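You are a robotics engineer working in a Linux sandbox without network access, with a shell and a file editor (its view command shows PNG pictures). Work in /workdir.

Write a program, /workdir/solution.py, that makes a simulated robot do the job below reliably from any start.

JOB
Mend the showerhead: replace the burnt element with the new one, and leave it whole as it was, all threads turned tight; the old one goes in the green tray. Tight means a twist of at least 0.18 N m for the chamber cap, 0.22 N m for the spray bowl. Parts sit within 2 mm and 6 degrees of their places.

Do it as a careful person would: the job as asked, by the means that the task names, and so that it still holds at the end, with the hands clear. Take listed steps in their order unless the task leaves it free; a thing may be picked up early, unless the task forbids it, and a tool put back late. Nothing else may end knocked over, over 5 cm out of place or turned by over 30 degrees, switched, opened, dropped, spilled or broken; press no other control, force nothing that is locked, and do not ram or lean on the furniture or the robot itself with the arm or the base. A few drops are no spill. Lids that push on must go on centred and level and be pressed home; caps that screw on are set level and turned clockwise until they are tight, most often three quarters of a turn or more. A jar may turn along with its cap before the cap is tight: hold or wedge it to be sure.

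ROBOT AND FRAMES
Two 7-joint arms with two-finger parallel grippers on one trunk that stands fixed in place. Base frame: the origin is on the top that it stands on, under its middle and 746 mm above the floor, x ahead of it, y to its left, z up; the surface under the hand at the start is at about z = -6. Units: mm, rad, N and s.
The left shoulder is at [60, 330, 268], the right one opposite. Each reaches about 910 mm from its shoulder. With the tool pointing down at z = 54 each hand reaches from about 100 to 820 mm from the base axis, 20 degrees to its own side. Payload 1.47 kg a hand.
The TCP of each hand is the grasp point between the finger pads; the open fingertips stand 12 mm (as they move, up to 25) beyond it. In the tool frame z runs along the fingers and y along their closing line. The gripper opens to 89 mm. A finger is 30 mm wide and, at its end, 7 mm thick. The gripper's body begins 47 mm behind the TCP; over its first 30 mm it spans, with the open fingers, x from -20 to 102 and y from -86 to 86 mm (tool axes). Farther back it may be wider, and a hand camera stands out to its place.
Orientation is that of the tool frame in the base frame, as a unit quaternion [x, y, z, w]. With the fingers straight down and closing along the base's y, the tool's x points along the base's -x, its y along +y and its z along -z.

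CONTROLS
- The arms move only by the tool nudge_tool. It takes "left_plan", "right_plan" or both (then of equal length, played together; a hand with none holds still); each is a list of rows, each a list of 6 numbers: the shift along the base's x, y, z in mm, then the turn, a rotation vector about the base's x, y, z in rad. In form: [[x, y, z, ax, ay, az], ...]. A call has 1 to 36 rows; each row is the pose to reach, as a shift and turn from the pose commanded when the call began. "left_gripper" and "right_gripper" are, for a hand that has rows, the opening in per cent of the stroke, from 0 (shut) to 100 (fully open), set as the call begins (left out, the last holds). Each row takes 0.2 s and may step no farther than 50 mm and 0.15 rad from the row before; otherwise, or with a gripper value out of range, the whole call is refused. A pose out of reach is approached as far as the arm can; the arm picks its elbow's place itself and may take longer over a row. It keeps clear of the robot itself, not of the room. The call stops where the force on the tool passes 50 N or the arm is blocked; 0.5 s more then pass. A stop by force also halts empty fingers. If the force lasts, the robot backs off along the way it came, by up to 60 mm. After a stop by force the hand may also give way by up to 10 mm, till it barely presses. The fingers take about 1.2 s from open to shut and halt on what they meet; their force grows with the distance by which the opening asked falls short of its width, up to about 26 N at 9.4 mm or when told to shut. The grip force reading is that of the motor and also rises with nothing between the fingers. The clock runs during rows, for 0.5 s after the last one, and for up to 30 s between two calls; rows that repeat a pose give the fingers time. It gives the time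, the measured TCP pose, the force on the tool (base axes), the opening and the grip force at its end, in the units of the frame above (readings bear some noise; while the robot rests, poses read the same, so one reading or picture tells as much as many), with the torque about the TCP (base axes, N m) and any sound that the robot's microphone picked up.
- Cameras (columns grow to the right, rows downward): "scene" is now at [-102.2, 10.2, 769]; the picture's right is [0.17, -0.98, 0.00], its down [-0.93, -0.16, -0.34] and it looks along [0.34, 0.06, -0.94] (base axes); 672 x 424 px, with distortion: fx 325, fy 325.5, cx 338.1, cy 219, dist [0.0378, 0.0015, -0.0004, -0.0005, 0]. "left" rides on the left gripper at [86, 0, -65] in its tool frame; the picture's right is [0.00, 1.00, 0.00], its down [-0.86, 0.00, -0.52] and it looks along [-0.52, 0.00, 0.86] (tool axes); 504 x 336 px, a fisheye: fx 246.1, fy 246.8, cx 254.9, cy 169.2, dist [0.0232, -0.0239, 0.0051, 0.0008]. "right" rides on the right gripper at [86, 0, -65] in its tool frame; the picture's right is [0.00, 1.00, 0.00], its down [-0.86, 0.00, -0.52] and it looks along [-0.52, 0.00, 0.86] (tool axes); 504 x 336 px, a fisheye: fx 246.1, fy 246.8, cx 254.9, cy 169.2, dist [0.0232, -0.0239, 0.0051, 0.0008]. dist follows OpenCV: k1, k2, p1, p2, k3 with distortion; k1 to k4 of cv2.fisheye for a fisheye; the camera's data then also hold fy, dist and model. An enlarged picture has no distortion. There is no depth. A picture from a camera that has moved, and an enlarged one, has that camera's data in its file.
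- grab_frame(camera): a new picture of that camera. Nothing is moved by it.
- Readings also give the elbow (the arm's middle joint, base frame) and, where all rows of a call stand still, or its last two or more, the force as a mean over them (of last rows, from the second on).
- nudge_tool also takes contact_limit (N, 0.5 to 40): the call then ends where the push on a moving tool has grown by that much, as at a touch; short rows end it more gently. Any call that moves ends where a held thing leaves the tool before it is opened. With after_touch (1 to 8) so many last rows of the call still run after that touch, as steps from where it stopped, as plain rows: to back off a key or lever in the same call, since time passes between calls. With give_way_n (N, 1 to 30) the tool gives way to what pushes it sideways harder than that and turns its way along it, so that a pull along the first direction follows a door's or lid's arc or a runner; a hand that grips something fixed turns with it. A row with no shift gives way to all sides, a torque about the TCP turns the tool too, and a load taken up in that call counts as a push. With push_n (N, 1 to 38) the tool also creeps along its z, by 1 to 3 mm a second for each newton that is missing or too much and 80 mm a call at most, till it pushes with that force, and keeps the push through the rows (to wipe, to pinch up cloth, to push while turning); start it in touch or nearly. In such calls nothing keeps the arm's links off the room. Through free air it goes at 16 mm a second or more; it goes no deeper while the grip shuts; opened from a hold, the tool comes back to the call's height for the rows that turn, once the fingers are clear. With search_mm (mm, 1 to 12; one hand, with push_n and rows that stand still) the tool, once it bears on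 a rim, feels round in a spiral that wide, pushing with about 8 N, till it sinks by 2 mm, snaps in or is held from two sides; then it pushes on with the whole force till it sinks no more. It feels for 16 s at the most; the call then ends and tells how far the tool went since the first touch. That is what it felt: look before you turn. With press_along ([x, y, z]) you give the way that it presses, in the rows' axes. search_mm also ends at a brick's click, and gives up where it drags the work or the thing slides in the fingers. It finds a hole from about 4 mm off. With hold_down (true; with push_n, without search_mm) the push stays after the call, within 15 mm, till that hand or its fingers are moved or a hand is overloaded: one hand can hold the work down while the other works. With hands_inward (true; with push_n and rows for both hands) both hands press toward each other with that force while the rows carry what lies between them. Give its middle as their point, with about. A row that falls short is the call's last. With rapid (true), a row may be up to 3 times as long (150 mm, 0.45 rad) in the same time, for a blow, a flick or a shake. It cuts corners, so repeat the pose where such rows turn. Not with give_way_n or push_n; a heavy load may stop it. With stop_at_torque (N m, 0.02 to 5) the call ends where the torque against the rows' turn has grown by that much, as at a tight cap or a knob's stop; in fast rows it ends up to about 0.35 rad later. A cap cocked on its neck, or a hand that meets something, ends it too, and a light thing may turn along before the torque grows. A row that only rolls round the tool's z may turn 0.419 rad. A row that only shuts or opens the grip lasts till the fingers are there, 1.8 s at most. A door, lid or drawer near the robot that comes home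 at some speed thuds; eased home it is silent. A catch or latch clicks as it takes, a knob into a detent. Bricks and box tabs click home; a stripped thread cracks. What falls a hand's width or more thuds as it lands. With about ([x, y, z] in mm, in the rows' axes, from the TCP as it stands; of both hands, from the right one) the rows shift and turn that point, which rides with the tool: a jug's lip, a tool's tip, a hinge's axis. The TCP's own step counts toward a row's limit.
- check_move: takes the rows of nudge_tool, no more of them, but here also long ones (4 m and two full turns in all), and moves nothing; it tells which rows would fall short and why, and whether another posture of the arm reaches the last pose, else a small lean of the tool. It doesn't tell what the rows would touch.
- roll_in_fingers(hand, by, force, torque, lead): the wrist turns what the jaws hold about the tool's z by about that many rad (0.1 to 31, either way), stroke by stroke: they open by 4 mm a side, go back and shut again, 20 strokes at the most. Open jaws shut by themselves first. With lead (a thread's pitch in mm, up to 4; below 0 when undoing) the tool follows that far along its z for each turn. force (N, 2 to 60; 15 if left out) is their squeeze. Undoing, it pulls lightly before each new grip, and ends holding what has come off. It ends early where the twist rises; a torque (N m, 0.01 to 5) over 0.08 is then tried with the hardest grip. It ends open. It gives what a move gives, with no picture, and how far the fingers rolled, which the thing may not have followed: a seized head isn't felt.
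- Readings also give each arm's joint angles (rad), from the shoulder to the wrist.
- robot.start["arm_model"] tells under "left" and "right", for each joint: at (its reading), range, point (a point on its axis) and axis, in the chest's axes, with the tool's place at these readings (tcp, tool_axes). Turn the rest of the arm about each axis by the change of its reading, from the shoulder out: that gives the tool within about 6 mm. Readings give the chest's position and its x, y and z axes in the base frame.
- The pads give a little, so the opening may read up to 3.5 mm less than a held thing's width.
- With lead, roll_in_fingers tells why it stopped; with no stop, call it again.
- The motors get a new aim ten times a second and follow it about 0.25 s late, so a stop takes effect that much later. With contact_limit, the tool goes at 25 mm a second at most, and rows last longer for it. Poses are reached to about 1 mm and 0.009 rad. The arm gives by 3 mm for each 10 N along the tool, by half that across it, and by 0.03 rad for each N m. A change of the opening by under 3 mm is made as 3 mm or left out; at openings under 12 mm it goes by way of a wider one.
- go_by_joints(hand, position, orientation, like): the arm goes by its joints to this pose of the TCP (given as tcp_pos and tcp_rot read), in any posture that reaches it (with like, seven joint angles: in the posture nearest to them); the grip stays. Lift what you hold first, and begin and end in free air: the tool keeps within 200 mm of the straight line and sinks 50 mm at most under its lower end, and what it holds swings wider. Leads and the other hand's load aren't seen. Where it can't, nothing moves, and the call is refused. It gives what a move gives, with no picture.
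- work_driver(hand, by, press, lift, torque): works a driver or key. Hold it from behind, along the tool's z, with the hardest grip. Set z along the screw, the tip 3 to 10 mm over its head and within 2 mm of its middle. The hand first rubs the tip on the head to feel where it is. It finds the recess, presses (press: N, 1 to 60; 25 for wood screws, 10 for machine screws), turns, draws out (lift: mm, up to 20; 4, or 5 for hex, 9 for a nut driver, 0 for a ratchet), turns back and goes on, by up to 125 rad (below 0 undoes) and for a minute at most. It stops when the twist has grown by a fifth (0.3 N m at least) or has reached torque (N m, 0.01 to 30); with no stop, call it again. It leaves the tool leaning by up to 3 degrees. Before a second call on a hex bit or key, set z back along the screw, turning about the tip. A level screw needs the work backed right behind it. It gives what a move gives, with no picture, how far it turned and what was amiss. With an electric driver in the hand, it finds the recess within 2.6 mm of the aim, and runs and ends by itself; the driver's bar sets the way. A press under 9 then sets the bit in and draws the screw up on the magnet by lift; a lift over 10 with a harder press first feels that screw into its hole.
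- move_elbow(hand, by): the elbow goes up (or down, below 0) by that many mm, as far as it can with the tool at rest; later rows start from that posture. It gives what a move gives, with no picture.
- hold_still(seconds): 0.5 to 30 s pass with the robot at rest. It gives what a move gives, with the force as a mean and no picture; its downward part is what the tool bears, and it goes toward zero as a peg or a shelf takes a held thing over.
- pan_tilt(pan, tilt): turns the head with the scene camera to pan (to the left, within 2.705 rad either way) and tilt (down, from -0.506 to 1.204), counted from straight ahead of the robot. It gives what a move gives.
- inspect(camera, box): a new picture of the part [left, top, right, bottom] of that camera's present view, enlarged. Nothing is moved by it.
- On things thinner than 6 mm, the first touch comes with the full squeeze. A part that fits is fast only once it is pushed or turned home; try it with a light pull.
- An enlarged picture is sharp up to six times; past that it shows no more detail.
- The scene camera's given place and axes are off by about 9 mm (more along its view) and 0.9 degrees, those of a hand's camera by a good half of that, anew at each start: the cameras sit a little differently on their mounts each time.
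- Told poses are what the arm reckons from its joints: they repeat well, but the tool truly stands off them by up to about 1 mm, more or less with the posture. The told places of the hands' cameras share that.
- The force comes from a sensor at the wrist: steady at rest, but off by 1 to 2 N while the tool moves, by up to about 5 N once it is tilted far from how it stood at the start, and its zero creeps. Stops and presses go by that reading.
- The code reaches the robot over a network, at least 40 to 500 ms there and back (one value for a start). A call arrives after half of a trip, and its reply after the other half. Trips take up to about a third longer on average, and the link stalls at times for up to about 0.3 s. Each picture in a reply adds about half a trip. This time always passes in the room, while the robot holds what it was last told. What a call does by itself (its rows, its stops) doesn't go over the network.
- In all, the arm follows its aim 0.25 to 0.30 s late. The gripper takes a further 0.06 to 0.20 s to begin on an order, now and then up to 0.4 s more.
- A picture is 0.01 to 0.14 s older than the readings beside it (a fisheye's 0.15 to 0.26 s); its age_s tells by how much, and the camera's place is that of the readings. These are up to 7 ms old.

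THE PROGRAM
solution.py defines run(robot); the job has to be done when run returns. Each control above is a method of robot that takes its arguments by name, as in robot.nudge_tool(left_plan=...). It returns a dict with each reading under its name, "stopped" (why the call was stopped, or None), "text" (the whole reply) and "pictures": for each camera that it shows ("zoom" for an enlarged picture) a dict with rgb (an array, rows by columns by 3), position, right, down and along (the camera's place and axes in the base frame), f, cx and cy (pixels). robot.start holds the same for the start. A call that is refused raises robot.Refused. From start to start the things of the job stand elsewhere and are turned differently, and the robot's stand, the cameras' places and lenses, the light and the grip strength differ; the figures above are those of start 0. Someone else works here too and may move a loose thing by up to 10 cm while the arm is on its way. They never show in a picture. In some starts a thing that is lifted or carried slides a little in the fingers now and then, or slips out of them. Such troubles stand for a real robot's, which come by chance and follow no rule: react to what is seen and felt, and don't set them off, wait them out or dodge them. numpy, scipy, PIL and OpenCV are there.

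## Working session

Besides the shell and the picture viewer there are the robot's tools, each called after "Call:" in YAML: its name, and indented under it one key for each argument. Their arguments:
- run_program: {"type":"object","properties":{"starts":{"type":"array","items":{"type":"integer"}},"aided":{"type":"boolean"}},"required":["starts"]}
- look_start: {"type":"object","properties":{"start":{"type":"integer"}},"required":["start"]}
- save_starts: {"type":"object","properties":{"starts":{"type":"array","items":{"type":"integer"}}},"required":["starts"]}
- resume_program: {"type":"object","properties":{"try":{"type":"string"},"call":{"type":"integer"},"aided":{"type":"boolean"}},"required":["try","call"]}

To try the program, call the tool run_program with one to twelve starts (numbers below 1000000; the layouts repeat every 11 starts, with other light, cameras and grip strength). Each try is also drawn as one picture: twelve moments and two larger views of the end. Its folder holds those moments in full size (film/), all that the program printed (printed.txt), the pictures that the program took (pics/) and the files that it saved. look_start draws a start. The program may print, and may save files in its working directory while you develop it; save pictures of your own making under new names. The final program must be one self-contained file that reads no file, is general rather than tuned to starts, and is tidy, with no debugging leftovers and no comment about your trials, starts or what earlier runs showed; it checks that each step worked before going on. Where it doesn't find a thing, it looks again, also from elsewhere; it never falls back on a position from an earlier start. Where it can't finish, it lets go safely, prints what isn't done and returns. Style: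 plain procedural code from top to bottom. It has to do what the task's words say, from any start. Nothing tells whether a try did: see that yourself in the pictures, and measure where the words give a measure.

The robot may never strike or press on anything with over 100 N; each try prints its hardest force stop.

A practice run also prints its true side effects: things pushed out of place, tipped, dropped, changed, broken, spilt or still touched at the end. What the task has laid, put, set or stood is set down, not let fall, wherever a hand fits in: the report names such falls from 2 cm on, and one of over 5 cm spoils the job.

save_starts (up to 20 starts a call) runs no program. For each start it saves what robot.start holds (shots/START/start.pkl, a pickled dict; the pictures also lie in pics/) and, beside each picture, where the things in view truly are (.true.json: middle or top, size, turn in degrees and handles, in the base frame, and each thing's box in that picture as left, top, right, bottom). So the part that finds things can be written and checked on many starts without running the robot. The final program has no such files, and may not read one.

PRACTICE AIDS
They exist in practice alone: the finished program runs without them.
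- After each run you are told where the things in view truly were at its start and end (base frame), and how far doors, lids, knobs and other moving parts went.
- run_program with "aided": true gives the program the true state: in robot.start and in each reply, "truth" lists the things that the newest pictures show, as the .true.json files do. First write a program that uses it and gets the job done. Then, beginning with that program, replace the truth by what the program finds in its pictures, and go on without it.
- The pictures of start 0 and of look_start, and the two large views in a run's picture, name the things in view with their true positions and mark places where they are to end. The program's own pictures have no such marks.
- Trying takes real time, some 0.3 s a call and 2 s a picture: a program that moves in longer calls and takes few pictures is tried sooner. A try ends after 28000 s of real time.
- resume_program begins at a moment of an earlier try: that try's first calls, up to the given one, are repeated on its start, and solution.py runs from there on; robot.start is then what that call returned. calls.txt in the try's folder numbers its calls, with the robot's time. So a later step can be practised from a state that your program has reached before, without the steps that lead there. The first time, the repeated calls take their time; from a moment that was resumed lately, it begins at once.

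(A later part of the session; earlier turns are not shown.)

```bash
cd /workdir && ls && ls src dev && wc -l src/*.py && cat src/00_head.py src/10_geometry.py src/20_shapes.py src/30_arm.py
```

```text
dev
pics
runs
shots
solution.py
src
start0
dev:
build.py
dbg.py
e1.py
e10.py
e11.py
e12.py
e13.py
e14.py
e2.py
e3.py
e4.py
e5.py
e6.py
e7.py
e8.py
e9.py
ed.py
kin0.py
layouts.py
lg.sh
lib0.py
m1.py
only_survey.py
ov.py
ov2.py
sheet.py
stub.py
t1.py
t2.py
t3.py
t4.py
tmp.py
v0.py
v1.py
v2.py
v3.py
v4.py
v5.py
v6.py
vlib.py

src:
00_head.py
10_geometry.py
20_shapes.py
30_arm.py
40_plan.py
50_motion.py
60_edges.py
70_looking.py
80_handling.py
83_threads.py
86_holding.py
90_job.py
   19 src/00_head.py
   74 src/10_geometry.py
   75 src/20_shapes.py
  125 src/30_arm.py
  300 src/40_plan.py
  146 src/50_motion.py
  203 src/60_edges.py
  354 src/70_looking.py
  156 src/80_handling.py
  131 src/83_threads.py
   66 src/86_holding.py
   50 src/90_job.py
 1699 total
"""Replace the burnt element of an electric showerhead.

One hand holds the body by its pipe. The other takes off the spray bowl, the baffle disc and
the chamber cap, stands the burnt element in the tray, plugs in the new one and puts the parts
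back. Things are found by fitting the edges of simple shapes to the pictures.

Units are mm, rad and N. A pose is a 4 x 4 matrix in the base frame.
"""
from itertools import product
from types import SimpleNamespace

import cv2
import numpy as np
from scipy.optimize import least_squares
from scipy.spatial import ConvexHull
from scipy.spatial.distance import cdist
from scipy.spatial.transform import Rotation


# ---------------------------------------------------------------- geometry

DOWN = np.diag([1.0, -1.0, -1.0])


def wrap(angle, period=2 * np.pi):
    return (angle + period / 2) % period - period / 2


def unit(v):
    return v / np.maximum(np.linalg.norm(v, axis=-1, keepdims=True), 1e-9)


def rot_z(angle):
    a = np.asarray(angle, float)
    c, s, o = np.cos(a), np.sin(a), np.zeros_like(a)
    return np.stack([c, -s, o, s, c, o, o, o, o + 1], -1).reshape(a.shape + (3, 3))


def rot_y(angle):
    a = np.asarray(angle, float)
    c, s, o = np.cos(a), np.sin(a), np.zeros_like(a)
    return np.stack([c, o, s, o, o + 1, o, -s, o, c], -1).reshape(a.shape + (3, 3))


def frame(position=(0, 0, 0), axes=np.eye(3)):
    T = np.eye(4)
    T[:3, :3], T[:3, 3] = axes, position
    return T


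def upright(x, y, z, yaw=0.0):
    return frame((x, y, z), rot_z(yaw))


def from_step(step):
    """Frame from a shift and a rotation vector."""
    return frame(step[:3], Rotation.from_rotvec(step[3:]).as_matrix())


def to_step(T):
    return np.r_[T[:3, 3], Rotation.from_matrix(T[:3, :3]).as_rotvec()]


def step_between(A, B):
    """The shift and turn, in base axes, that lead from pose A to pose B."""
    return np.r_[B[:3, 3] - A[:3, 3], Rotation.from_matrix(B[:3, :3] @ A[:3, :3].T).as_rotvec()]


def stepped(T, step):
    return frame(T[:3, 3] + step[:3], Rotation.from_rotvec(step[3:]).as_matrix() @ T[:3, :3])


def raised(T, height):
    return frame((0, 0, height)) @ T


def apply(T, points):
    return np.asarray(points, float) @ T[:3, :3].T + T[:3, 3]


def yaw_of(T):
    return np.arctan2(T[1, 0], T[0, 0])


def tilt_of(T):
    return np.arccos(np.clip(T[2, 2], -1, 1))


def apart(A, B):
    """Level distance between two poses."""
    return np.linalg.norm(A[:2, 3] - B[:2, 3])


# ---------------------------------------------------------------- shapes

def drum(radius, low, high):
    return SimpleNamespace(at=upright(0, 0, (low + high) / 2), round=True,
                           half=np.array([radius, radius, (high - low) / 2]))


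def brick(length, width, low, high):
    return SimpleNamespace(at=upright(0, 0, (low + high) / 2), round=False,
                           half=np.array([length / 2, width / 2, (high - low) / 2]))


def moved(T, solid):
    return SimpleNamespace(at=T @ solid.at, round=solid.round, half=solid.half)


def distance_to(solids, points):
    """Distance from each point to the nearest of the solids, below zero inside one."""
    nearest = np.full(points.shape[:-1], np.inf)
    for solid in solids:
        p = np.abs((points - solid.at[:3, 3]) @ solid.at[:3, :3])
        if solid.round:
            beyond = np.stack([np.hypot(p[..., 0], p[..., 1]), p[..., 2]], -1) - solid.half[1:]
        else:
            beyond = p - solid.half
        outside = np.linalg.norm(np.maximum(beyond, 0), axis=-1)
        nearest = np.minimum(nearest, outside + np.minimum(beyond.max(-1), 0))
    return nearest


# A thing's own frame lies under its middle as it stands. Its x runs along the body's pipe, the
# bowl's rib, the element's tab and the tray's length, and toward the back of the leaflet.
PIPE = frame((0, 0, 24.5), rot_y(np.pi / 2))
PAGE = frame((-90, 0, 5), rot_y(0.517))
TRAY_FLOOR = 4.0
ELEMENT = [drum(10, 0, 9), drum(16, 9, 12), drum(13.5, 12, 44), brick(22, 12, 44, 62)]
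SOLIDS = {
    'body': [drum(54, 0, 44), drum(50, 44, 55), drum(22, 55, 62), moved(PIPE, drum(11, 54, 131))],
    'bowl': [drum(59, 0, 75), brick(60, 12, 75, 89)],
    'cap': [drum(26, 0, 43), drum(5, 43, 55)],
    'disc': [drum(28, 0, 3), drum(11, 3, 17)],
    'old element': ELEMENT,
    'new element': ELEMENT,
    'tray': [brick(130, 100, 0, 28)],
    'block': [brick(60, 60, 0, 14)],
    'leaflet': [moved(PAGE @ frame((3, 0, 0)), brick(6, 420, 0, 300)),
                moved(frame((95, 0, 0), rot_y(-0.14)), brick(6, 420, 0, 265))],
}

# For each part: the height of its seat on the body, how far it must rise to come clear of the rest,
# the height of the TCP that grips it, the width gripped, its weight, and whether it is round.
PARTS = {
    'bowl': SimpleNamespace(seat=45, clear=80, grip=102, width=12, weight=1.3, round=False),
    'disc': SimpleNamespace(seat=95, clear=26, grip=29.5, width=22, weight=0.1, round=True),
    'cap': SimpleNamespace(seat=52, clear=50, grip=40, width=52, weight=0.3, round=True),
    'old element': SimpleNamespace(seat=27, clear=48, grip=72.5, width=12, weight=0.4, round=False),
    'new element': SimpleNamespace(seat=27, clear=48, grip=72.5, width=12, weight=0.4, round=False),
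}
TIGHT_TWIST = {'cap': 0.29, 'bowl': 0.35}
THREAD_PITCH = 4.0


def solids_of(things, but=()):
    return [moved(T, solid) for name, T in things.items() if name not in but for solid in SOLIDS[name]]


def surface_points(name):
    """Points round the rims and the waist of each of a thing's solids."""
    a = np.linspace(0, 2 * np.pi, 16, endpoint=False)
    ring = np.c_[np.cos(a), np.sin(a)]
    square = ring / np.abs(ring).max(1, keepdims=True)
    return np.vstack([apply(s.at, np.c_[ring if s.round else square, np.full(len(a), level)] * s.half)
                      for s in SOLIDS[name] for level in ((-1, 0, 1) if s.half[2] > 20 else (-1, 1))])


# ---------------------------------------------------------------- model of the arms

HANDS = ('left', 'right')
OTHER = {'left': 'right', 'right': 'left'}
SHOULDER = {'left': np.array([60.0, 330, 268]), 'right': np.array([60.0, -330, 268])}
JOINT_SENSE = {'left': np.array([-1.0, 1, -1, 1, -1, 1, -1]), 'right': np.ones(7)}
JOINT_LOW = np.array([-3.054, -2.024, -3.054, -0.052, -3.054, -1.658, -3.054])
JOINT_HIGH = np.array([3.054, 2.059, 3.054, 3.159, 3.054, 3.106, 3.054])
UPPER_ARM = np.array([52.5, 0, 293])
FOREARM = np.array([-77.5, 0, 342.5])
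WRIST_TO_TCP = np.array([-76, 0, 246.8])
ROLL_LIMIT = 2.7
TRUNK = [drum(48, 0, 100), moved(upright(-14, 0, 0), brick(172, 52, 96, 122)),
         moved(frame((-15, 0, 120), rot_y(-0.196)), brick(38, 38, 0, 620))]
ARM_FEET = [moved(upright(*SHOULDER[hand][:2], 0), solid) for hand in HANDS
            for solid in (drum(64, -10, 30), drum(50, 30, 200),
                          moved(upright(-25, 0, 0), brick(170, 136, -10, 6)))]

# Balls (x, y, z, radius) that cover each link of the right arm, from the shoulder to the tool.
LINK_BALLS = [np.array(balls, float) for balls in (
    [(0, -15, 0, 62), (0, 65, 0, 63), (0, 65, 80, 63), (0, 55, 140, 63), (0, 0, 150, 58)],
    [(10, 0, 220, 58), (52, 25, 293, 58)],
    [(0, -65, 0, 55), (-50, -55, 60, 55), (-77, -10, 130, 53), (-77, 0, 200, 51)],
    [(0, -15, -100, 48), (0, -55, -55, 38), (0, -55, 0, 43)],
    [(0, 15, 0, 47), (-76, 0, 0, 45), (-76, 0, 60, 45)],
    [(0, 0, -130, 45), (0, 20, -90, 35), (0, -20, -90, 35), (55, 0, -88, 24), (90, 0, -70, 24)])]
NEAR_SHOULDER, PAST_WRIST, FINGERS = slice(0, 6), slice(13, None), slice(-6, None)


def link_frames(hand, postures):
    """Origins and axes of the links, the tool last, for each of the postures."""
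    q = np.atleast_2d(postures).T
    shoulder = np.tile(SHOULDER[hand], (q.shape[1], 1))
    R2 = rot_z(q[0]) @ rot_y(q[1])
    R3 = R2 @ rot_z(q[2])
    R4 = R3 @ rot_y(q[3])
    R5 = R4 @ rot_z(q[4])
    R6 = R5 @ rot_y(q[5])
    elbow = shoulder + R3 @ UPPER_ARM
    wrist = elbow + R4 @ FOREARM
    return [(shoulder, R2), (shoulder, R3), (elbow, R4), (wrist, R5), (wrist, R6),
            (wrist + R6 @ WRIST_TO_TCP, R6 @ rot_z(q[6] + np.pi))]


def tool_poses(hand, postures):
    return [frame(p, R) for p, R in zip(*link_frames(hand, postures)[-1])]


def tool_balls(opening):
    fingers = [(0, side * (opening / 2 + y), z, radius) for side in (1, -1)
               for y, z, radius in ((2, 8, 14), (9, -18, 17), (22, -45, 22))]
    return np.vstack([LINK_BALLS[-1], fingers])


def arm_balls(hand, postures, opening):
    """Centres (posture, ball, xyz) and radii of the balls that cover an arm."""
    balls = LINK_BALLS[:-1] + [tool_balls(opening)]
    mirror = np.array([1, JOINT_SENSE[hand][0], 1])
    centres = [origin[:, None] + np.einsum('nij,bj->nbi', R, link[:, :3] * mirror)
               for (origin, R), link in zip(link_frames(hand, postures), balls)]
    return np.concatenate(centres, 1), np.vstack(balls)[:, 3]


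def solve_postures(hand, position, axes, q7, wrist=1, shoulder=1):
    """Postures for tool poses, given the last joint and the two branches; NaN out of reach."""
    R6 = axes @ rot_z(np.pi - q7)
    span = position - R6 @ WRIST_TO_TCP - SHOULDER[hand]
    upper, fore = np.linalg.norm(UPPER_ARM), np.linalg.norm(FOREARM)
    straight = np.arctan2(UPPER_ARM[0], UPPER_ARM[2]) - np.arctan2(FOREARM[0], FOREARM[2])
    with np.errstate(invalid='ignore'):
        q4 = straight + np.arccos(((span ** 2).sum(1) - upper ** 2 - fore ** 2) / (2 * upper * fore))
        span4, span6 = rot_y(-q4) @ UPPER_ARM + FOREARM, np.einsum('nji,nj->ni', R6, span)
        bend = np.arccos(span4[:, 2] / np.hypot(span6[:, 0], span6[:, 2]))
    q6 = wrap(-wrist * bend - np.arctan2(span6[:, 0], span6[:, 2]))
    span5 = np.einsum('nij,nj->ni', rot_y(q6), span6)
    q5 = wrap(np.arctan2(0, span4[:, 0]) - np.arctan2(span5[:, 1], span5[:, 0]))
    R3 = R6 @ rot_y(-q6) @ rot_z(-q5) @ rot_y(-q4)
    side = np.where(R3[:, 2, 0] < 0, shoulder, -shoulder)
    q1 = np.arctan2(side * R3[:, 1, 2], side * R3[:, 0, 2])
    q2 = side * np.arccos(np.clip(R3[:, 2, 2], -1, 1))
    q3 = np.arctan2(side * R3[:, 2, 1], -side * R3[:, 2, 0])
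    return np.c_[q1, q2, q3, q4, q5, q6, q7]


def joint_room(postures):
    """Each posture's least distance from the end of a joint's range."""
    return np.nan_to_num(np.minimum(postures - JOINT_LOW, JOINT_HIGH - postures).min(-1), nan=-1)


def postures_for(hand, T, count):
    """Postures within the joints' ranges that put the tool at a pose."""
    found = np.vstack([solve_postures(hand, T[:3, 3], T[:3, :3], np.linspace(-3, 3, count), *branches)
                       for branches in product((1, -1), repeat=2)])
    return found[joint_room(found) > 0]


# A station is a pose of the tool with its closing line level: x, y, z, roll and pitch. Roll turns it
# about the vertical, from where the camera is farthest from the shoulder, pitch about the closing line.

def bearing_of(hand, position):
    offset = np.asarray(position)[..., :2] - SHOULDER[hand][:2]
    return np.arctan2(offset[..., 1], offset[..., 0])


def station_of(hand, T):
    azimuth = np.arctan2(T[0, 1], -T[1, 1])
    return np.r_[T[:3, 3], wrap(azimuth - bearing_of(hand, T[:3, 3])), np.arctan2(T[2, 0], -T[2, 2])]


def axes_at(hand, stations):
    return rot_z(bearing_of(hand, stations) + stations[..., 3]) @ DOWN @ rot_y(stations[..., 4])


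def pose_at(hand, station):
    return frame(station[:3], axes_at(hand, station))


def above(station, height):
    return station + (0, 0, height, 0, 0)


def usual_postures(hand, stations):
    """The postures at these stations that have the elbow on top."""
    stations = np.atleast_2d(stations)
    return solve_postures(hand, stations[:, :3], axes_at(hand, stations), -stations[:, 3])
```

```bash
cd /workdir && cat src/40_plan.py src/50_motion.py
```

```text
# ---------------------------------------------------------------- planning

WIDE_GAP = 22.0
HOLD_OPENING = 40.0
LOOK_HEIGHT = 60.0
FINGER_PLAY = 20.0
ANY_WAY = 16
ROLLS = np.linspace(-ROLL_LIMIT, ROLL_LIMIT, 15)
STROKES = np.arange(6)[:, None] + np.arange(10)


def ball_gaps(centres, radii, other_centres, other_radii):
    """Gap between each posture of one arm and each posture of the other."""
    d = cdist(centres.reshape(-1, 3), other_centres.reshape(-1, 3))
    d = (d.reshape(-1, *other_centres.shape[:2]) - other_radii).min(2)
    return (d.reshape(*centres.shape[:2], -1) - radii[:, None]).min(1)


def room_gaps(w, hand, postures, opening, solids):
    """For each posture the arm's gap to the solids, the table, the trunk and itself."""
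    centres, radii = arm_balls(hand, np.nan_to_num(postures), opening)
    gaps = distance_to(solids + TRUNK, centres) - radii
    far, near = centres[:, PAST_WRIST], centres[:, NEAR_SHOULDER]
    own = (np.linalg.norm(far[:, :, None] - near[:, None], axis=-1) - radii[NEAR_SHOULDER]).min(2)
    own = np.minimum(own, distance_to(ARM_FEET, far)) - radii[PAST_WRIST]
    above = (centres[..., 2] - radii - w.table)[:, :FINGERS.start] + 8
    # By swinging its elbow aside the arm gets a little nearer to its foot than in one plane.
    in_range = (joint_room(postures - [0, 0, 0, 0.15, 0, 0, 0]) > 0.03) & (np.abs(postures[:, 6]) < 2.85)
    return np.where(in_range, np.c_[gaps, own, above].min(1), -np.inf)


def present_balls(w, hand):
    return arm_balls(hand, w.posture[hand], w.opening[hand])


def arm_gaps(w, hand, postures, opening, but=()):
    """For each posture the arm's gap to everything known but the things named."""
    gaps = room_gaps(w, hand, postures, opening, solids_of(w.things, but) + w.unknown)
    balls = arm_balls(hand, np.nan_to_num(postures), opening)
    return np.minimum(gaps, ball_gaps(*balls, *present_balls(w, OTHER[hand]))[:, 0])


def load_gaps(w, hand, points, but=()):
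    """Gap from each set of points on a load to everything known but the things named."""
    centres, radii = present_balls(w, OTHER[hand])
    to_arm = (cdist(points.reshape(-1, 3), centres[0]) - radii).min(1).reshape(points.shape[:-1])
    solids = solids_of(w.things, but) + w.unknown + TRUNK + ARM_FEET
    return np.minimum(distance_to(solids, points), to_arm).min(-1)


def through(corners, longest_step):
    """Points along a chain of corners, in steps no longer than given for each coordinate."""
    legs = [np.linspace(a, b, 2 + int(np.max(np.abs(b - a) / longest_step)))
            for a, b in zip(corners, corners[1:])]
    return np.vstack(legs)


def route_gap(w, hand, corners):
    """The least gap of the arm and its load on the way through these stations."""
    stations = through(corners, [15, 15, 15, 0.15, 0.1])
    postures = usual_postures(hand, stations)
    if np.abs(np.diff(postures[:, 0])).max() > 1:
        return -np.inf
    gap = arm_gaps(w, hand, postures, w.opening[hand]).min()
    if hand in w.load and gap > 0:
        points = apply(w.load[hand].in_tool, surface_points(w.load[hand].name))
        points = np.array([apply(pose_at(hand, station), points) for station in stations])
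        gap = min(gap, load_gaps(w, hand, points).min() + 8)
    return gap


def plan_route(w, hand, start, goal):
    """Stations that lead up, across and down from start to goal, low and roomy; None if there are none."""
    across = unit(np.r_[start[1] - goal[1], goal[0] - start[0]])
    rolls = ((start[3] + goal[3]) / 2, start[3], goal[3], 0)
    options = sorted((rise + abs(aside) / 2 + 10 * timing, rise, aside, timing) for rise, aside, timing in
                     product((0, 20, 45, 80, 130, 200, 280), (0, 70, -70, 160, -160, 280, -280), range(4)))
    best, least = None, np.inf
    for cost, rise, aside, timing in options:
        if cost >= least:
            break
        top = max(start[2], goal[2]) + rise
        first, last = above(start, top - start[2]), above(goal, top - goal[2])
        via = (first + last) / 2 + np.r_[aside * across, 0, rolls[timing] - rolls[0], 0]
        corners = [first, via, last] if aside or timing else [first, last]
        gap = route_gap(w, hand, corners)
        cost += 15 * max(0, WIDE_GAP - gap)
        if gap > (10 if hand in w.load else 3) and cost < least:
            best, least = [start] + corners + [goal], cost
    return best


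def nearest_posture(hand, T, like):
    postures = postures_for(hand, T, 300)
    return postures[np.linalg.norm(postures - like, axis=1).argmin()] if len(postures) else None


def plan_swing(w, hand, goal):
    """Postures that lead from the present one to the goal by the joints, and their least gap."""
    start, chance = w.posture[hand], np.random.default_rng(0)
    vias = [nearest_posture(hand, raised(tool_poses(hand, end)[0], rise), end)
            for rise in (80, 160, 260) for end in (start, goal)]
    vias = [via for via in vias if via is not None] + [(start + goal) / 2]
    vias += [np.clip(via + chance.normal(0, 0.4, 7), JOINT_LOW + 0.1, JOINT_HIGH - 0.1)
             for _ in range(25) for via in vias]
    wanted = min(WIDE_GAP, *arm_gaps(w, hand, np.array([start, goal]), w.opening[hand])) - 2
    best, widest = None, -np.inf
    for corners in [[start, goal]] + [[start, via, goal] for via in vias]:
        gap = arm_gaps(w, hand, through(corners, 0.04), w.opening[hand]).min()
        if gap > widest:
            best, widest = corners, gap
        if gap >= wanted:
            break
    return best if widest >= np.clip(wanted, -3, 5) else None


def stations_round(hand, T, tool_on_thing, ways):
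    """Stations that put the tool so on a thing at pose T, for so many ways to turn it on its axis."""
    return np.array([station_of(hand, T @ upright(0, 0, 0, 2 * np.pi * way / ways) @ tool_on_thing)
                     for way in range(ways)])


def is_barred(w, stations):
    """Which of the stations are much like one that the arm has failed to reach."""
    steps = np.atleast_2d(stations)[:, None] - np.reshape(w.barred, (-1, 5))
    return (np.abs(steps) < (8, 8, 8, 0.3, 0.1)).all(2).any(1)


def roomiest(w, hand, stations, opening, but=()):
    """The first of the stations if there is room on the way down to it, else a better one; and its gap."""
    heights = np.linspace(0, LOOK_HEIGHT, 4)
    postures = usual_postures(hand, [above(*pair) for pair in product(stations, heights)])
    gaps = arm_gaps(w, hand, postures, opening, but).reshape(len(stations), -1).min(1)
    gaps[is_barred(w, stations)] = -np.inf
    roll = stations[:, 3]
    merit = np.minimum(gaps, WIDE_GAP) - np.abs(roll + w.posture[hand][6]) - 1.2 * np.abs(roll)
    merit[0] += 8
    return stations[merit.argmax()], gaps[merit.argmax()]


def grips_for(name):
    """Ways to grip a part, the plainest first: the tool's pose on it and the width gripped."""
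    part = PARTS[name]
    if 'element' not in name:
        return [(frame((0, 0, part.grip), DOWN), part.width)]
    grips = []
    for pitch, (turn, width) in product((0, 0.3, -0.3, 0.55, -0.55), ((0, 12), (np.pi / 2, 22))):
        # The tool leans about its fingertips' lower corner, which so stays clear of the coil.
        corner = np.array([-15 * np.sign(pitch), 0, 25])
        on_tab = frame((corner[0] * (1 - abs(pitch)), 0, part.grip - 25), DOWN @ rot_y(pitch))
        grips.append((upright(0, 0, 0, turn) @ on_tab @ frame(-corner), width))
    return grips


def plan_grip(w, hand, name):
    """The station, width, opening and gap of the hand's best grip on a part."""
    part, best = PARTS[name], None
    but = w.mounted + ['body'] if name in w.mounted else [name]
    for rank, (tool_on_thing, width) in enumerate(grips_for(name)):
        stations = stations_round(hand, w.things[name], tool_on_thing, ANY_WAY if part.round else 2)
        station, gap = roomiest(w, hand, stations, width + FINGER_PLAY, but)
        merit = min(gap, 16) - rank
        if best is None or merit > best.merit:
            best = SimpleNamespace(station=station, width=width, gap=gap, merit=merit)
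    return best


def hold_pose(body, out, side):
    """Tool pose on the pipe, leaning out from the bowl and to one side, its tips just off the table."""
    past_axis = (21 - (HOLD_OPENING / 2 + 6) * abs(np.sin(side))) / np.cos(side) - 15 * np.sin(out)
    lean = from_step([108, 0, PIPE[2, 3], side, 0, 0]) @ frame(axes=rot_y(out))
    return body @ lean @ frame((0, 0, 25 - min(past_axis / np.cos(out), 14)), DOWN)


def plan_hold(w, worker, body, errands):
    """The roomiest way to hold the body at this pose while the worker turns above it; None if none."""
    holder, solids = OTHER[worker], solids_of(w.things, but=w.mounted + ['body'])
    heights = [w.table + PARTS[name].seat + PARTS[name].grip for name in ('cap', 'bowl')] + [220]
    turning = usual_postures(worker, [(*body[:2, 3], z, roll, 0) for roll, z in product(ROLLS, heights)])
    turning_gaps = room_gaps(w, worker, turning, 70, solids).reshape(len(ROLLS), -1).min(1)
    if turning_gaps[STROKES].min(1).max() < 5:
        return None
    sweep, best = arm_balls(worker, np.nan_to_num(turning), 70), None
    solids.append(moved(body, drum(50, 45, 220)))
    arms_cross = body[:3, 0] @ unit(SHOULDER[worker] - SHOULDER[holder])
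    ill_suited = 10 * (2 - len(errands)) + 10 * max(arms_cross, 0)
    for out, side in product(np.radians([10, 20, 30]), np.radians([0, -15, 15, -30, 30])):
        postures = postures_for(holder, hold_pose(body, out, side), 40)
        postures = postures[(joint_room(postures) > 0.12) & (np.abs(postures[:, 2]) < 1.3)
                            & (np.abs(postures[:, 4]) < 1.6) & (postures[:, 5] > 0.25)]
        gaps = room_gaps(w, holder, postures, HOLD_OPENING, solids)
        postures, gaps = postures[gaps > 5], gaps[gaps > 5]
        if not len(postures):
            continue
        balls = arm_balls(holder, postures, HOLD_OPENING)
        between = ball_gaps(*balls, *sweep).reshape(len(postures), len(ROLLS), -1).min(2)
        gaps = np.minimum(np.minimum(between, turning_gaps)[:, STROKES].min(2), gaps[:, None])
        blocked = sum(ball_gaps(*balls, *errand).max(1) < WIDE_GAP for errand in errands)
        backward = np.maximum(np.abs(postures[:, 0]) - 1.4, 0)
        awkward = 3 * np.abs(postures[:, 2]) + 20 * backward + 5 * abs(side) + 6 * blocked + ill_suited
        merit = np.minimum(gaps, WIDE_GAP) + 0.02 * gaps - awkward[:, None]
        i, j = np.unravel_index(merit.argmax(), merit.shape)
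        if gaps[i, j] > 5 and (best is None or merit[i, j] > best.merit):
            best = SimpleNamespace(merit=merit[i, j], gap=gaps[i, j], lean=(out, side), posture=postures[i],
                                   rolls=ROLLS[STROKES[j, [0, -1]]])
    return best


def plan_shift(w, hand, goal, margin):
    """Stations for sliding the whole showerhead by its rib toward the goal, and the share of the way they make."""
    start, together = w.things['body'], w.mounted + ['body']
    step = step_between(start, goal)
    way = [upright(*(start[:3, 3] + s[:3]), yaw_of(start) + s[5])
           for s in through([0 * step, step], [8, 8, 8, 1, 1, 0.06])]
    rib = np.linalg.inv(start) @ w.things['bowl']
    points = np.vstack([surface_points('body'), apply(rib, surface_points('bowl'))])
    solids = solids_of(w.things, together)
    gaps = distance_to(solids + TRUNK + ARM_FEET, np.array([apply(T, points) for T in way])).min(1)
    free, best = gaps > min(margin, gaps[0] - 1), None
    for first in stations_round(hand, w.things['bowl'], grips_for('bowl')[0][0], 2):
        on_body = np.linalg.inv(start) @ pose_at(hand, first)
        stations = np.array([station_of(hand, T @ on_body) for T in way])
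        stations[:, 3] = np.unwrap(stations[:, 3])
        postures = usual_postures(hand, np.vstack([stations, above(stations, LOOK_HEIGHT)]))
        gaps = arm_gaps(w, hand, postures, 32, together).reshape(2, -1).min(0)
        count = int(np.cumprod(free & (gaps > margin / 2) & ~is_barred(w, stations)).sum())
        merit = 30 * count + gaps[:count].min(initial=WIDE_GAP) - np.abs(stations[:, 3]).max()
        if best is None or merit > best.merit:
            best = SimpleNamespace(merit=merit, stations=stations[:count], share=count / len(way),
                                   station=first, width=PARTS['bowl'].width, gap=gaps[0])
    return best


def tray_stations(w, hand, in_tool):
    """Sets of stations that lay an element in the tray so that it sinks toward the middle, the flattest first."""
    ways = []
    for pitch, offset in product((1.2, 0.9, 0.6, 0.3, 0, -0.3, -0.6), (0, 20, -20)):
        tool = frame(axes=DOWN @ rot_y(pitch))
        part = tool @ in_tool
        if 0.25 < tilt_of(part) < 1.7:
            middle = np.r_[part[:2, 3] + 28 * unit(part[:2, 2]), apply(part, surface_points('old element'))[:, 2].min()]
            place = w.things['tray'] @ upright(offset, 0, TRAY_FLOOR)
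            ways.append((abs(offset) / 50 - tilt_of(part), stations_round(hand, place, frame(-middle) @ tool, ANY_WAY)))
    return [stations for _, stations in sorted(ways, key=lambda way: way[0])]


def errands_of(w, hand):
    """Balls of the arm's free postures at the new element and at the tray, for those that it reaches."""
    grips = [tool_on_thing for tool_on_thing, _ in grips_for('new element')[:6]]
    stations = {'new element': [stations_round(hand, w.things['new element'], T, 2) for T in grips],
                'tray': tray_stations(w, hand, np.linalg.inv(grips[0]))}
    errands = []
    for name in stations:
        postures = usual_postures(hand, np.vstack(stations[name]))
        gaps = room_gaps(w, hand, postures, 36, solids_of(w.things, w.mounted + ['body', name]))
        free = (gaps > 5) & (postures[:, 3] > 0.8)
        if free.any():
            errands.append(arm_balls(hand, postures[free][::1 + free.sum() // 12], 36))
    return errands


def plan_site(w, reluctance):
    """Choose the hand that works, where the showerhead stands meanwhile, and how it is held."""
    home = w.things['body']
    errands = {hand: errands_of(w, hand) for hand in HANDS}
    shifts = [reach * np.array([np.cos(a), np.sin(a)]) for reach in (35, 70, 110, 160)
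              for a in np.radians(range(0, 360, 30))]
    sites = [(0.03 * np.linalg.norm(shift) + 3 * abs(turn), shift, turn)
             for shift, turn in product([np.zeros(2)] + shifts, np.radians(range(-120, 121, 15)))]
    best = None
    for cost, shift, turn in sorted(sites, key=lambda site: site[0]):
        cost += reluctance * (cost > 0)
        if best is not None and best.merit > WIDE_GAP - 2 - cost:
            break
        body = upright(*(home[:2, 3] + shift), w.table, yaw_of(home) + turn)
        if cost and all(plan_shift(w, hand, body, 12).share < 1 for hand in HANDS):
            continue
        for worker in HANDS:
            hold = plan_hold(w, worker, body, errands[worker])
            if hold and (best is None or hold.merit - cost > best.merit):
                best = SimpleNamespace(merit=hold.merit - cost, body=body, hold=hold, worker=worker, away=cost > 0)
    return best


def free_spots(w, hand, name):
    """Poses for a part on bare table, the best first. The table is known to reach between what stands on it."""
    radius = max(solid.half[0] for solid in SOLIDS[name])
    feet = np.vstack([apply(T, surface_points(thing)) for thing, T in w.things.items()])
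    feet = np.vstack([feet[feet[:, 2] < w.table + 10, :2], w.on_table])
    hull = ConvexHull(feet).equations
    body = w.things['body'][:2, 3]
    spots = body + np.array(list(product(range(-450, 451, 15), repeat=2)))
    spots = spots[(spots @ hull[:, :2].T + hull[:, 2]).max(1) < -radius / 2]
    points = np.stack([np.c_[spots, np.full(len(spots), w.table + z)] for z in (5, 50, 100, 160)], 1)
    room = np.minimum(load_gaps(w, hand, points), distance_to(TRUNK, points).min(1) - 30) - radius
    stretch = np.abs(np.linalg.norm(spots - SHOULDER[hand][:2], axis=1) - 350)
    merit = np.minimum(room, 60) - 0.1 * np.linalg.norm(spots - body, axis=1) - 0.003 * stretch ** 2
    return [upright(*spots[i], w.table) for i in np.argsort(-merit) if room[i] > 15]


# ---------------------------------------------------------------- moving

def require(condition, trouble):
    if not condition:
        raise RuntimeError(trouble)


def take_readings(w, reply):
    for hand in HANDS:
        if f'{hand}_tcp_pos' in reply:
            axes = Rotation.from_quat(reply[f'{hand}_tcp_rot']).as_matrix()
            w.pose[hand] = frame(reply[f'{hand}_tcp_pos'], axes)
            w.posture[hand] = JOINT_SENSE[hand] * reply[f'{hand}_joint angles']
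            w.opening[hand] = reply[f'{hand}_gripper_width']
            w.force[hand] = np.array(reply[f'{hand}_force'])
            w.twist[hand] = reply[f'{hand}_wrist_torque'][2]


def command(w, control, **arguments):
    reply = getattr(w.robot, control)(**arguments)
    take_readings(w, reply)
    return reply


def nudge(w, hand, rows, opening=None, **options):
    """One call of nudge_tool. Keeps track of the pose commanded; tells why the call was stopped, or None."""
    rows = np.asarray(rows, float)
    options[f'{hand}_plan'] = rows.tolist()
    if opening is not None:
        options[f'{hand}_gripper'] = min(100.0, opening / 0.89)
    stopped = command(w, 'nudge_tool', **options)['stopped']
    w.aim[hand] = stepped(w.aim[hand], rows[-1])
    if stopped or 'push_n' in options or not is_at(w, hand, w.aim[hand]):
        w.aim[hand] = w.pose[hand]
    return stopped


def is_at(w, hand, T, shift=4.0, turn=0.04):
    step = step_between(w.pose[hand], T)
    return np.linalg.norm(step[:3]) < shift and np.linalg.norm(step[3:]) < turn


def play(w, hand, poses, **options):
    """Lead the tool through the poses. True if it got to the last one."""
    for first in range(0, len(poses), 22):
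        batch = poses[first:first + 22]
        stopped = nudge(w, hand, [step_between(w.aim[hand], T) for T in batch], **options)
        if stopped or not is_at(w, hand, batch[-1], 8, 0.025):
            return False
    return True


def within_reach(w, hand, poses):
    """Whether the robot itself finds that the tool can go through these poses."""
    rows = [step_between(w.aim[hand], T).tolist() for T in poses]
    return 'every row is in reach' in w.robot.check_move(**{f'{hand}_plan': rows})['text']


def eased(count):
    """Shares of a way, with a gentle start and end, in steps of at most one in so many."""
    count = int(np.ceil(count))
    steps = np.r_[0.5, np.ones(count - 1), 0.5] if count > 1 else np.ones(1)
    return np.cumsum(steps) / steps.sum()


def move_straight(w, hand, T, stride=20.0, **options):
    step = step_between(w.aim[hand], T)
    shares = eased(max(np.linalg.norm(step[:3]) / stride, np.linalg.norm(step[3:]) / 0.11))
    return play(w, hand, [stepped(w.aim[hand], share * step) for share in shares], **options)


def settle(w, hand, T):
    """Go to a pose nearby as exactly as the arm can."""
    for attempt in range(3):
        log(w, '   settle', attempt, step_between(w.pose[hand], T) * [1, 1, 1, 100, 100, 100])  # dbg
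        if (np.abs(step_between(w.pose[hand], T)) < np.repeat([0.65, 0.0075], 3)).all():
            break
        if np.allclose(w.aim[hand], T):
            w.aim[hand] = stepped(T, 0.7 * step_between(T, w.pose[hand]))
        move_straight(w, hand, T)


def set_fingers(w, hand, opening):
    nudge(w, hand, np.zeros((1, 6)), opening)


def weigh(w, hand):
    """The upward force on the tool at rest."""
    nudge(w, hand, np.zeros((3, 6)))
    return w.force[hand][2]


def take_posture(w, hand, posture):
    """Go to a posture by the joints, in hops short enough to keep to the planned way."""
    corners = plan_swing(w, hand, posture)
    if corners is None:
        return False
    for a, b in zip(corners, corners[1:]):
        for hop in through([a, b], [0.5, 0.5, 0.7, 0.6, 1, 1, 1.6])[1:]:
            T = tool_poses(hand, hop)[0]
            try:
                command(w, 'go_by_joints', hand=hand, position=T[:3, 3].tolist(),
                        orientation=Rotation.from_matrix(T[:3, :3]).as_quat().tolist(),
                        like=(JOINT_SENSE[hand] * hop).tolist())
            except w.robot.Refused:
                return False
            w.aim[hand] = w.pose[hand]
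            if not is_at(w, hand, T):
                return False
    return True


def play_stations(w, hand, corners, stride, **options):
    poses = []
    for a, b in zip(corners, corners[1:]):
        fine = np.linspace(a, b, 21)
        turning = np.hypot(20 * np.abs(wrap(np.diff(bearing_of(hand, fine) + fine[:, 3]))).max(), b[4] - a[4])
        count = max(np.linalg.norm(b[:3] - a[:3]) / stride, turning / 0.12)
        poses += [pose_at(hand, a + share * (b - a)) for share in eased(count)]
    return play(w, hand, poses, **options)


def travel(w, hand, goal):
    """Take the hand and its load over and round everything to a station. True if it got there."""
    route = plan_route(w, hand, station_of(hand, w.pose[hand]), goal)
    if route is None:
        return False
    arrived = play_stations(w, hand, route, 22 if hand in w.load else 35)
    log(w, 'travel', hand, len(route), route[1][2], goal, arrived)  # dbg
    if hand not in w.load and (not arrived or abs(w.posture[hand][4]) > 0.8):
        arrived = take_posture(w, hand, usual_postures(hand, goal)[0]) or arrived
    return arrived


def rest(w, hand):
    """Take a hand up and out of the way. True if it got there."""
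    station = np.array([310, 500 * np.sign(SHOULDER[hand][1]), 400, 0, 0])
    return (is_at(w, hand, pose_at(hand, station))
            or (hand not in w.load and take_posture(w, hand, usual_postures(hand, station)[0]))
            or travel(w, hand, station))


def make_way(w, hands):
    for hand in hands:
        if hand != w.holder and hand not in w.load:
            rest(w, hand)
```

```bash
cd /workdir && cat src/60_edges.py
```

```text
# ---------------------------------------------------------------- fitting edges to pictures

# An edge is a table of rows: a point, the direction of the edge there, and a radius. The radius is
# zero for a sharp edge; else the row stands for the outline, on one side, of a cylinder round the point.

def ring(radius, height, count, x=0.0, y=0.0):
    turns = rot_z(np.linspace(0, 2 * np.pi, count, endpoint=False))
    return np.c_[radius * turns[..., 0] + (x, y, height), turns[..., 1], np.zeros(count)]


def line(a, b, count, radius=0.0):
    points = np.linspace(a, b, 2 * count + 1)[1::2]
    return np.c_[points, np.tile(np.r_[unit(np.subtract(b, a)), radius], (count, 1))]


def flanks(radius, low, high, count):
    return np.vstack([line((0, 0, low), (0, 0, high), count, side * radius) for side in (1, -1)])


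def oblong(length, width, height, count, corner=1.0):
    x, y, along = length / 2, width / 2, round(count * length / (length + width) / 2)
    return np.vstack([edge for s in (1, -1) for edge in (
        line((corner - x, s * y, height), (x - corner, s * y, height), along),
        line((s * x, corner - y, height), (s * x, y - corner, height), count // 2 - along))])


def placed(T, edges):
    edges = np.vstack(edges)
    return np.c_[apply(T, edges[:, :3]), edges[:, 3:6] @ T[:3, :3].T, edges[:, 6]]


NOZZLES = [ring(1.1, 75, 4, radius * np.sin(a), radius * np.cos(a))
           for radius, count in ((15.4, 10), (25.3, 16), (35.1, 22), (45.0, 28))
           for a in np.linspace(0, 2 * np.pi, count, endpoint=False)]
PRINTED = ([line((0, -200, v), (0, 200, v), 20) for v in (6, 136, 266)]
           + [line((0, u, 10), (0, u, 262), 12) for u in (-202, 101, 202)]
           + [line((0, u, 140), (0, u, 262), 6) for u in (0, -99)])
ELEMENT_EDGES = [ring(16.1, 11.8, 24), ring(13.1, 42, 16), flanks(13.3, 18, 40, 3), oblong(22, 12, 62, 20)]
EDGES = {
    'body': [ring(46.1, 55, 56), ring(50.1, 55, 24), ring(54.2, 44, 32), placed(PIPE, [flanks(11, 70, 128, 10)])],
    'bowl': [ring(58.8, 74.2, 48), oblong(60, 12, 89, 24)],
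    'cap': [ring(25.7, 43, 32), ring(26.2, 0, 32), flanks(26, 0, 42, 6), ring(2.8, 55.3, 8)],
    'disc': [ring(28.1, 2.8, 40), ring(11.1, 17, 16), ring(5.5, 17, 12)],
    'old element': ELEMENT_EDGES,
    'new element': ELEMENT_EDGES,
    'tray': [oblong(130, 100, 28, 48, 12)],
    'block': [oblong(60, 60, 14, 32, 3)],
    'leaflet': [placed(PAGE, PRINTED)],
}


def model_of(things):
    """Edges and solids of things that keep these poses to each other."""
    return SimpleNamespace(edges=np.vstack([placed(T, EDGES[name]) for name, T in things.items()]),
                           solids=solids_of(things))


def hidden_by(solids, eye, points, skin=0.0):
    """Which of the points lie behind one of the solids, each made thinner by the skin."""
    hidden = np.zeros(len(points), bool)
    for solid in solids:
        start, half = (eye - solid.at[:3, 3]) @ solid.at[:3, :3], solid.half - skin
        ray = (points - eye) @ solid.at[:3, :3] + 1e-9
        middle, spread = -start / ray, np.abs(half / ray)
        if solid.round:
            length = (ray[:, :2] ** 2).sum(1)
            middle[:, 0] = -(ray[:, :2] @ start[:2]) / length
            square = middle[:, 0] ** 2 + (half[0] ** 2 - start[:2] @ start[:2]) / length
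            spread[:, 0] = np.sign(square) * np.sqrt(np.abs(square))
        hidden |= np.maximum((middle - spread).max(1), 0) < np.minimum((middle + spread).min(1), 1)
    return hidden


def project(view, points):
    p = (points - view.pose[:3, 3]) @ view.pose[:3, :3]
    return view.centre + view.f * p[..., :2] / np.maximum(p[..., 2:], 1)


def in_sight(view, points, solids=()):
    pixels = project(view, points)
    inside = ((pixels > 4) & (pixels < np.array(view.image.shape[1::-1]) - 5)).all(-1)
    return inside & ~hidden_by([*view.robot, *solids], view.pose[:3, 3], points)


def sample(image, pixels):
    """Values of an image between its pixels; zero outside."""
    return cv2.remap(image, pixels.astype(np.float32), None, cv2.INTER_LINEAR)


def outline(view, model, T):
    """Points of the model's edges that face the camera, and the edges' normals in the picture."""
    eye, edges = view.pose[:3, 3], placed(T, [model.edges])
    points, along, radius = edges[:, :3], edges[:, 3:6], edges[:, 6:]
    aside = np.cross(along, eye - points)
    lean = radius / np.maximum(np.linalg.norm(aside, axis=1, keepdims=True), np.abs(radius) + 1)
    points = points + radius * (np.sqrt(1 - lean ** 2) * unit(aside) + lean * np.cross(unit(aside), along))
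    facing = ~hidden_by([moved(T, solid) for solid in model.solids], eye, points, 1.0)
    way = unit(project(view, points + along) - project(view, points))
    return points[facing], (way[:, ::-1] * (1, -1))[facing]


def grain_of(view, blur):
    """At each pixel the cosine and sine of twice the edge's direction, scaled by how distinct it is."""
    gx, gy = (cv2.Sobel(view.image, -1, *order, scale=1 / 8) for order in ((1, 0), (0, 1)))
    tensor = np.dstack([(gx * gx - gy * gy).sum(2), 2 * (gx * gy).sum(2), (gx * gx + gy * gy).sum(2)])
    tensor = cv2.GaussianBlur(tensor, (0, 0), blur)
    return tensor[..., :2] / (tensor[..., 2:] + 2 * np.median(tensor[..., 2]) + 2e-4 / blur)


def agreement(grain, pixels, normals):
    """For rows of pixels, how well the picture's edges there agree with these normals; at most 1."""
    doubled = np.c_[normals[:, 0] ** 2 - normals[:, 1] ** 2, 2 * normals.prod(1)]
    return np.einsum('rpc,pc->rp', sample(grain, pixels), doubled.astype(np.float32))


def nearest_edges(view, pixels, normals, reach):
    """Where the picture has an edge near each of the pixels, along its normal, and how distinct that is."""
    steps = np.arange(-2 * reach - 1, 2 * reach + 1.1, 0.5)
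    profile = sample(view.image, pixels[:, None] + steps[:, None] * normals[:, None])
    slope = np.linalg.norm(profile[:, 2:] - profile[:, :-2], axis=2)
    before, here, after = slope[:, :-2], slope[:, 1:-1], slope[:, 2:]
    distinct = (here > before) * (here >= after) * here ** 2 / (here ** 2 + 0.04 ** 2)
    best = np.arange(len(pixels)), (distinct * np.exp(-0.5 * (steps[2:-2] / reach) ** 2)).argmax(1)
    offset = steps[2:-2] + 0.25 * (after - before) / np.maximum(2 * here - before - after, 1e-6)
    return pixels + np.clip(offset[best], steps[0], steps[-1])[:, None] * normals, distinct[best]


def match(view, model, T, solids=()):
    """How well the model at this pose explains the picture, from 0 to 1. Edges out of sight count little."""
    points, normals = outline(view, model, T)
    seen = in_sight(view, points, solids)
    if seen.sum() < 0.2 * len(model.edges):
        return 0.0
    pixels, normals = project(view, points[seen]), normals[seen]
    slack = 1 + 0.004 * np.linalg.norm(np.ptp(pixels, axis=0))
    miss = np.linalg.norm(nearest_edges(view, pixels, normals, slack)[0] - pixels, axis=1)
    agreeing = agreement(view.grain, pixels[None], normals)[0] / (1 + (miss / slack) ** 4)
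    return agreeing.mean() * min(1, 0.5 + seen.mean())


def fit(view, model, T, play, reach, solids=(), pivot=None):
    """The pose near T at which the model's edges lie on those in the picture, sought within a reach in pixels.
    The play tells how far T may be off along and about its own axes, or those of the pivot."""
    pivot = T if pivot is None else pivot
    on_pivot, x = np.linalg.inv(pivot) @ T, np.zeros(6)
    for reach in np.geomspace(reach, 1.2, 6):
        points, normals = outline(view, model, T)
        seen = in_sight(view, points, solids)
        if seen.sum() < 8:
            break
        found, distinct = nearest_edges(view, project(view, points[seen]), normals[seen], reach)
        points, normals = apply(np.linalg.inv(T), points[seen]), normals[seen]
        for _ in range(3):
            trials = [pivot @ from_step(play * (x + step)) @ on_pivot for step in np.eye(7, 6) / 100]
            *varied, miss = [((project(view, apply(trial, points)) - found) * normals).sum(1) for trial in trials]
            slopes = 100 * (varied - miss)
            weighted = slopes * distinct / (1 + (2 * miss / reach) ** 2)
            x -= np.linalg.solve(weighted @ slopes.T + np.eye(6), weighted @ miss + x)
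        T = pivot @ from_step(play * x) @ on_pivot
    return T


def search(view, model, places, pitch, yaws):
    """The poses, among the places and yaws given, at which the model agrees best with the picture."""
    grain = grain_of(view, max(1, 0.3 * pitch * view.f / np.linalg.norm(places.mean(0) - view.pose[:3, 3])))
    tiles = np.unique(places[:, :2] // (20 * pitch), axis=0, return_inverse=True)[1].ravel()
    best = {}
    for tile, yaw in product(range(tiles.max() + 1), yaws):
        near = places[tiles == tile]
        points, normals = outline(view, model, upright(*near.mean(0), yaw))
        if len(points) > 0.3 * len(model.edges):
            scores = agreement(grain, project(view, points + (near - near.mean(0))[:, None]), normals).mean(1)
            key = tile, yaw // 1.1
            if key not in best or scores.max() > best[key][0]:
                best[key] = scores.max(), upright(*near[scores.argmax()], yaw)
    return [T for _, T in sorted(best.values(), key=lambda pair: -pair[0])]


def pose_in(picture):
    return frame(picture['position'], Rotation.from_matrix(
        np.c_[picture['right'], picture['down'], picture['along']]).as_matrix())


def view_from(picture, fix, robot):
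    image = cv2.GaussianBlur(np.log(picture['rgb'].astype(np.float32) + 25), (0, 0), 0.8)
    view = SimpleNamespace(pose=pose_in(picture) @ fix, f=picture['f'], centre=np.array([picture['cx'], picture['cy']]),
                           image=image, robot=robot)
    view.grain = grain_of(view, 1.0)
    return view


def robot_solids(w, camera):
    """What of the robot may stand between a camera and the things."""
    solids = TRUNK + ARM_FEET
    for hand in HANDS:
        centres, radii = present_balls(w, hand)
        balls = list(zip(centres[0], radii))[NEAR_SHOULDER if hand == camera else slice(None)]
        solids = solids + [moved(frame(centre), drum(0.85 * radius, -0.7 * radius, 0.7 * radius))
                           for centre, radius in balls]
        for side, (thickness, tip) in product((1, -1), ((12, 26), (26, 2))):
            middle = frame((0, side * (w.opening[hand] + thickness - 2) / 2, 0))
            solids = solids + [moved(w.pose[hand] @ middle, brick(32, thickness, -60, tip))]
    return solids
```

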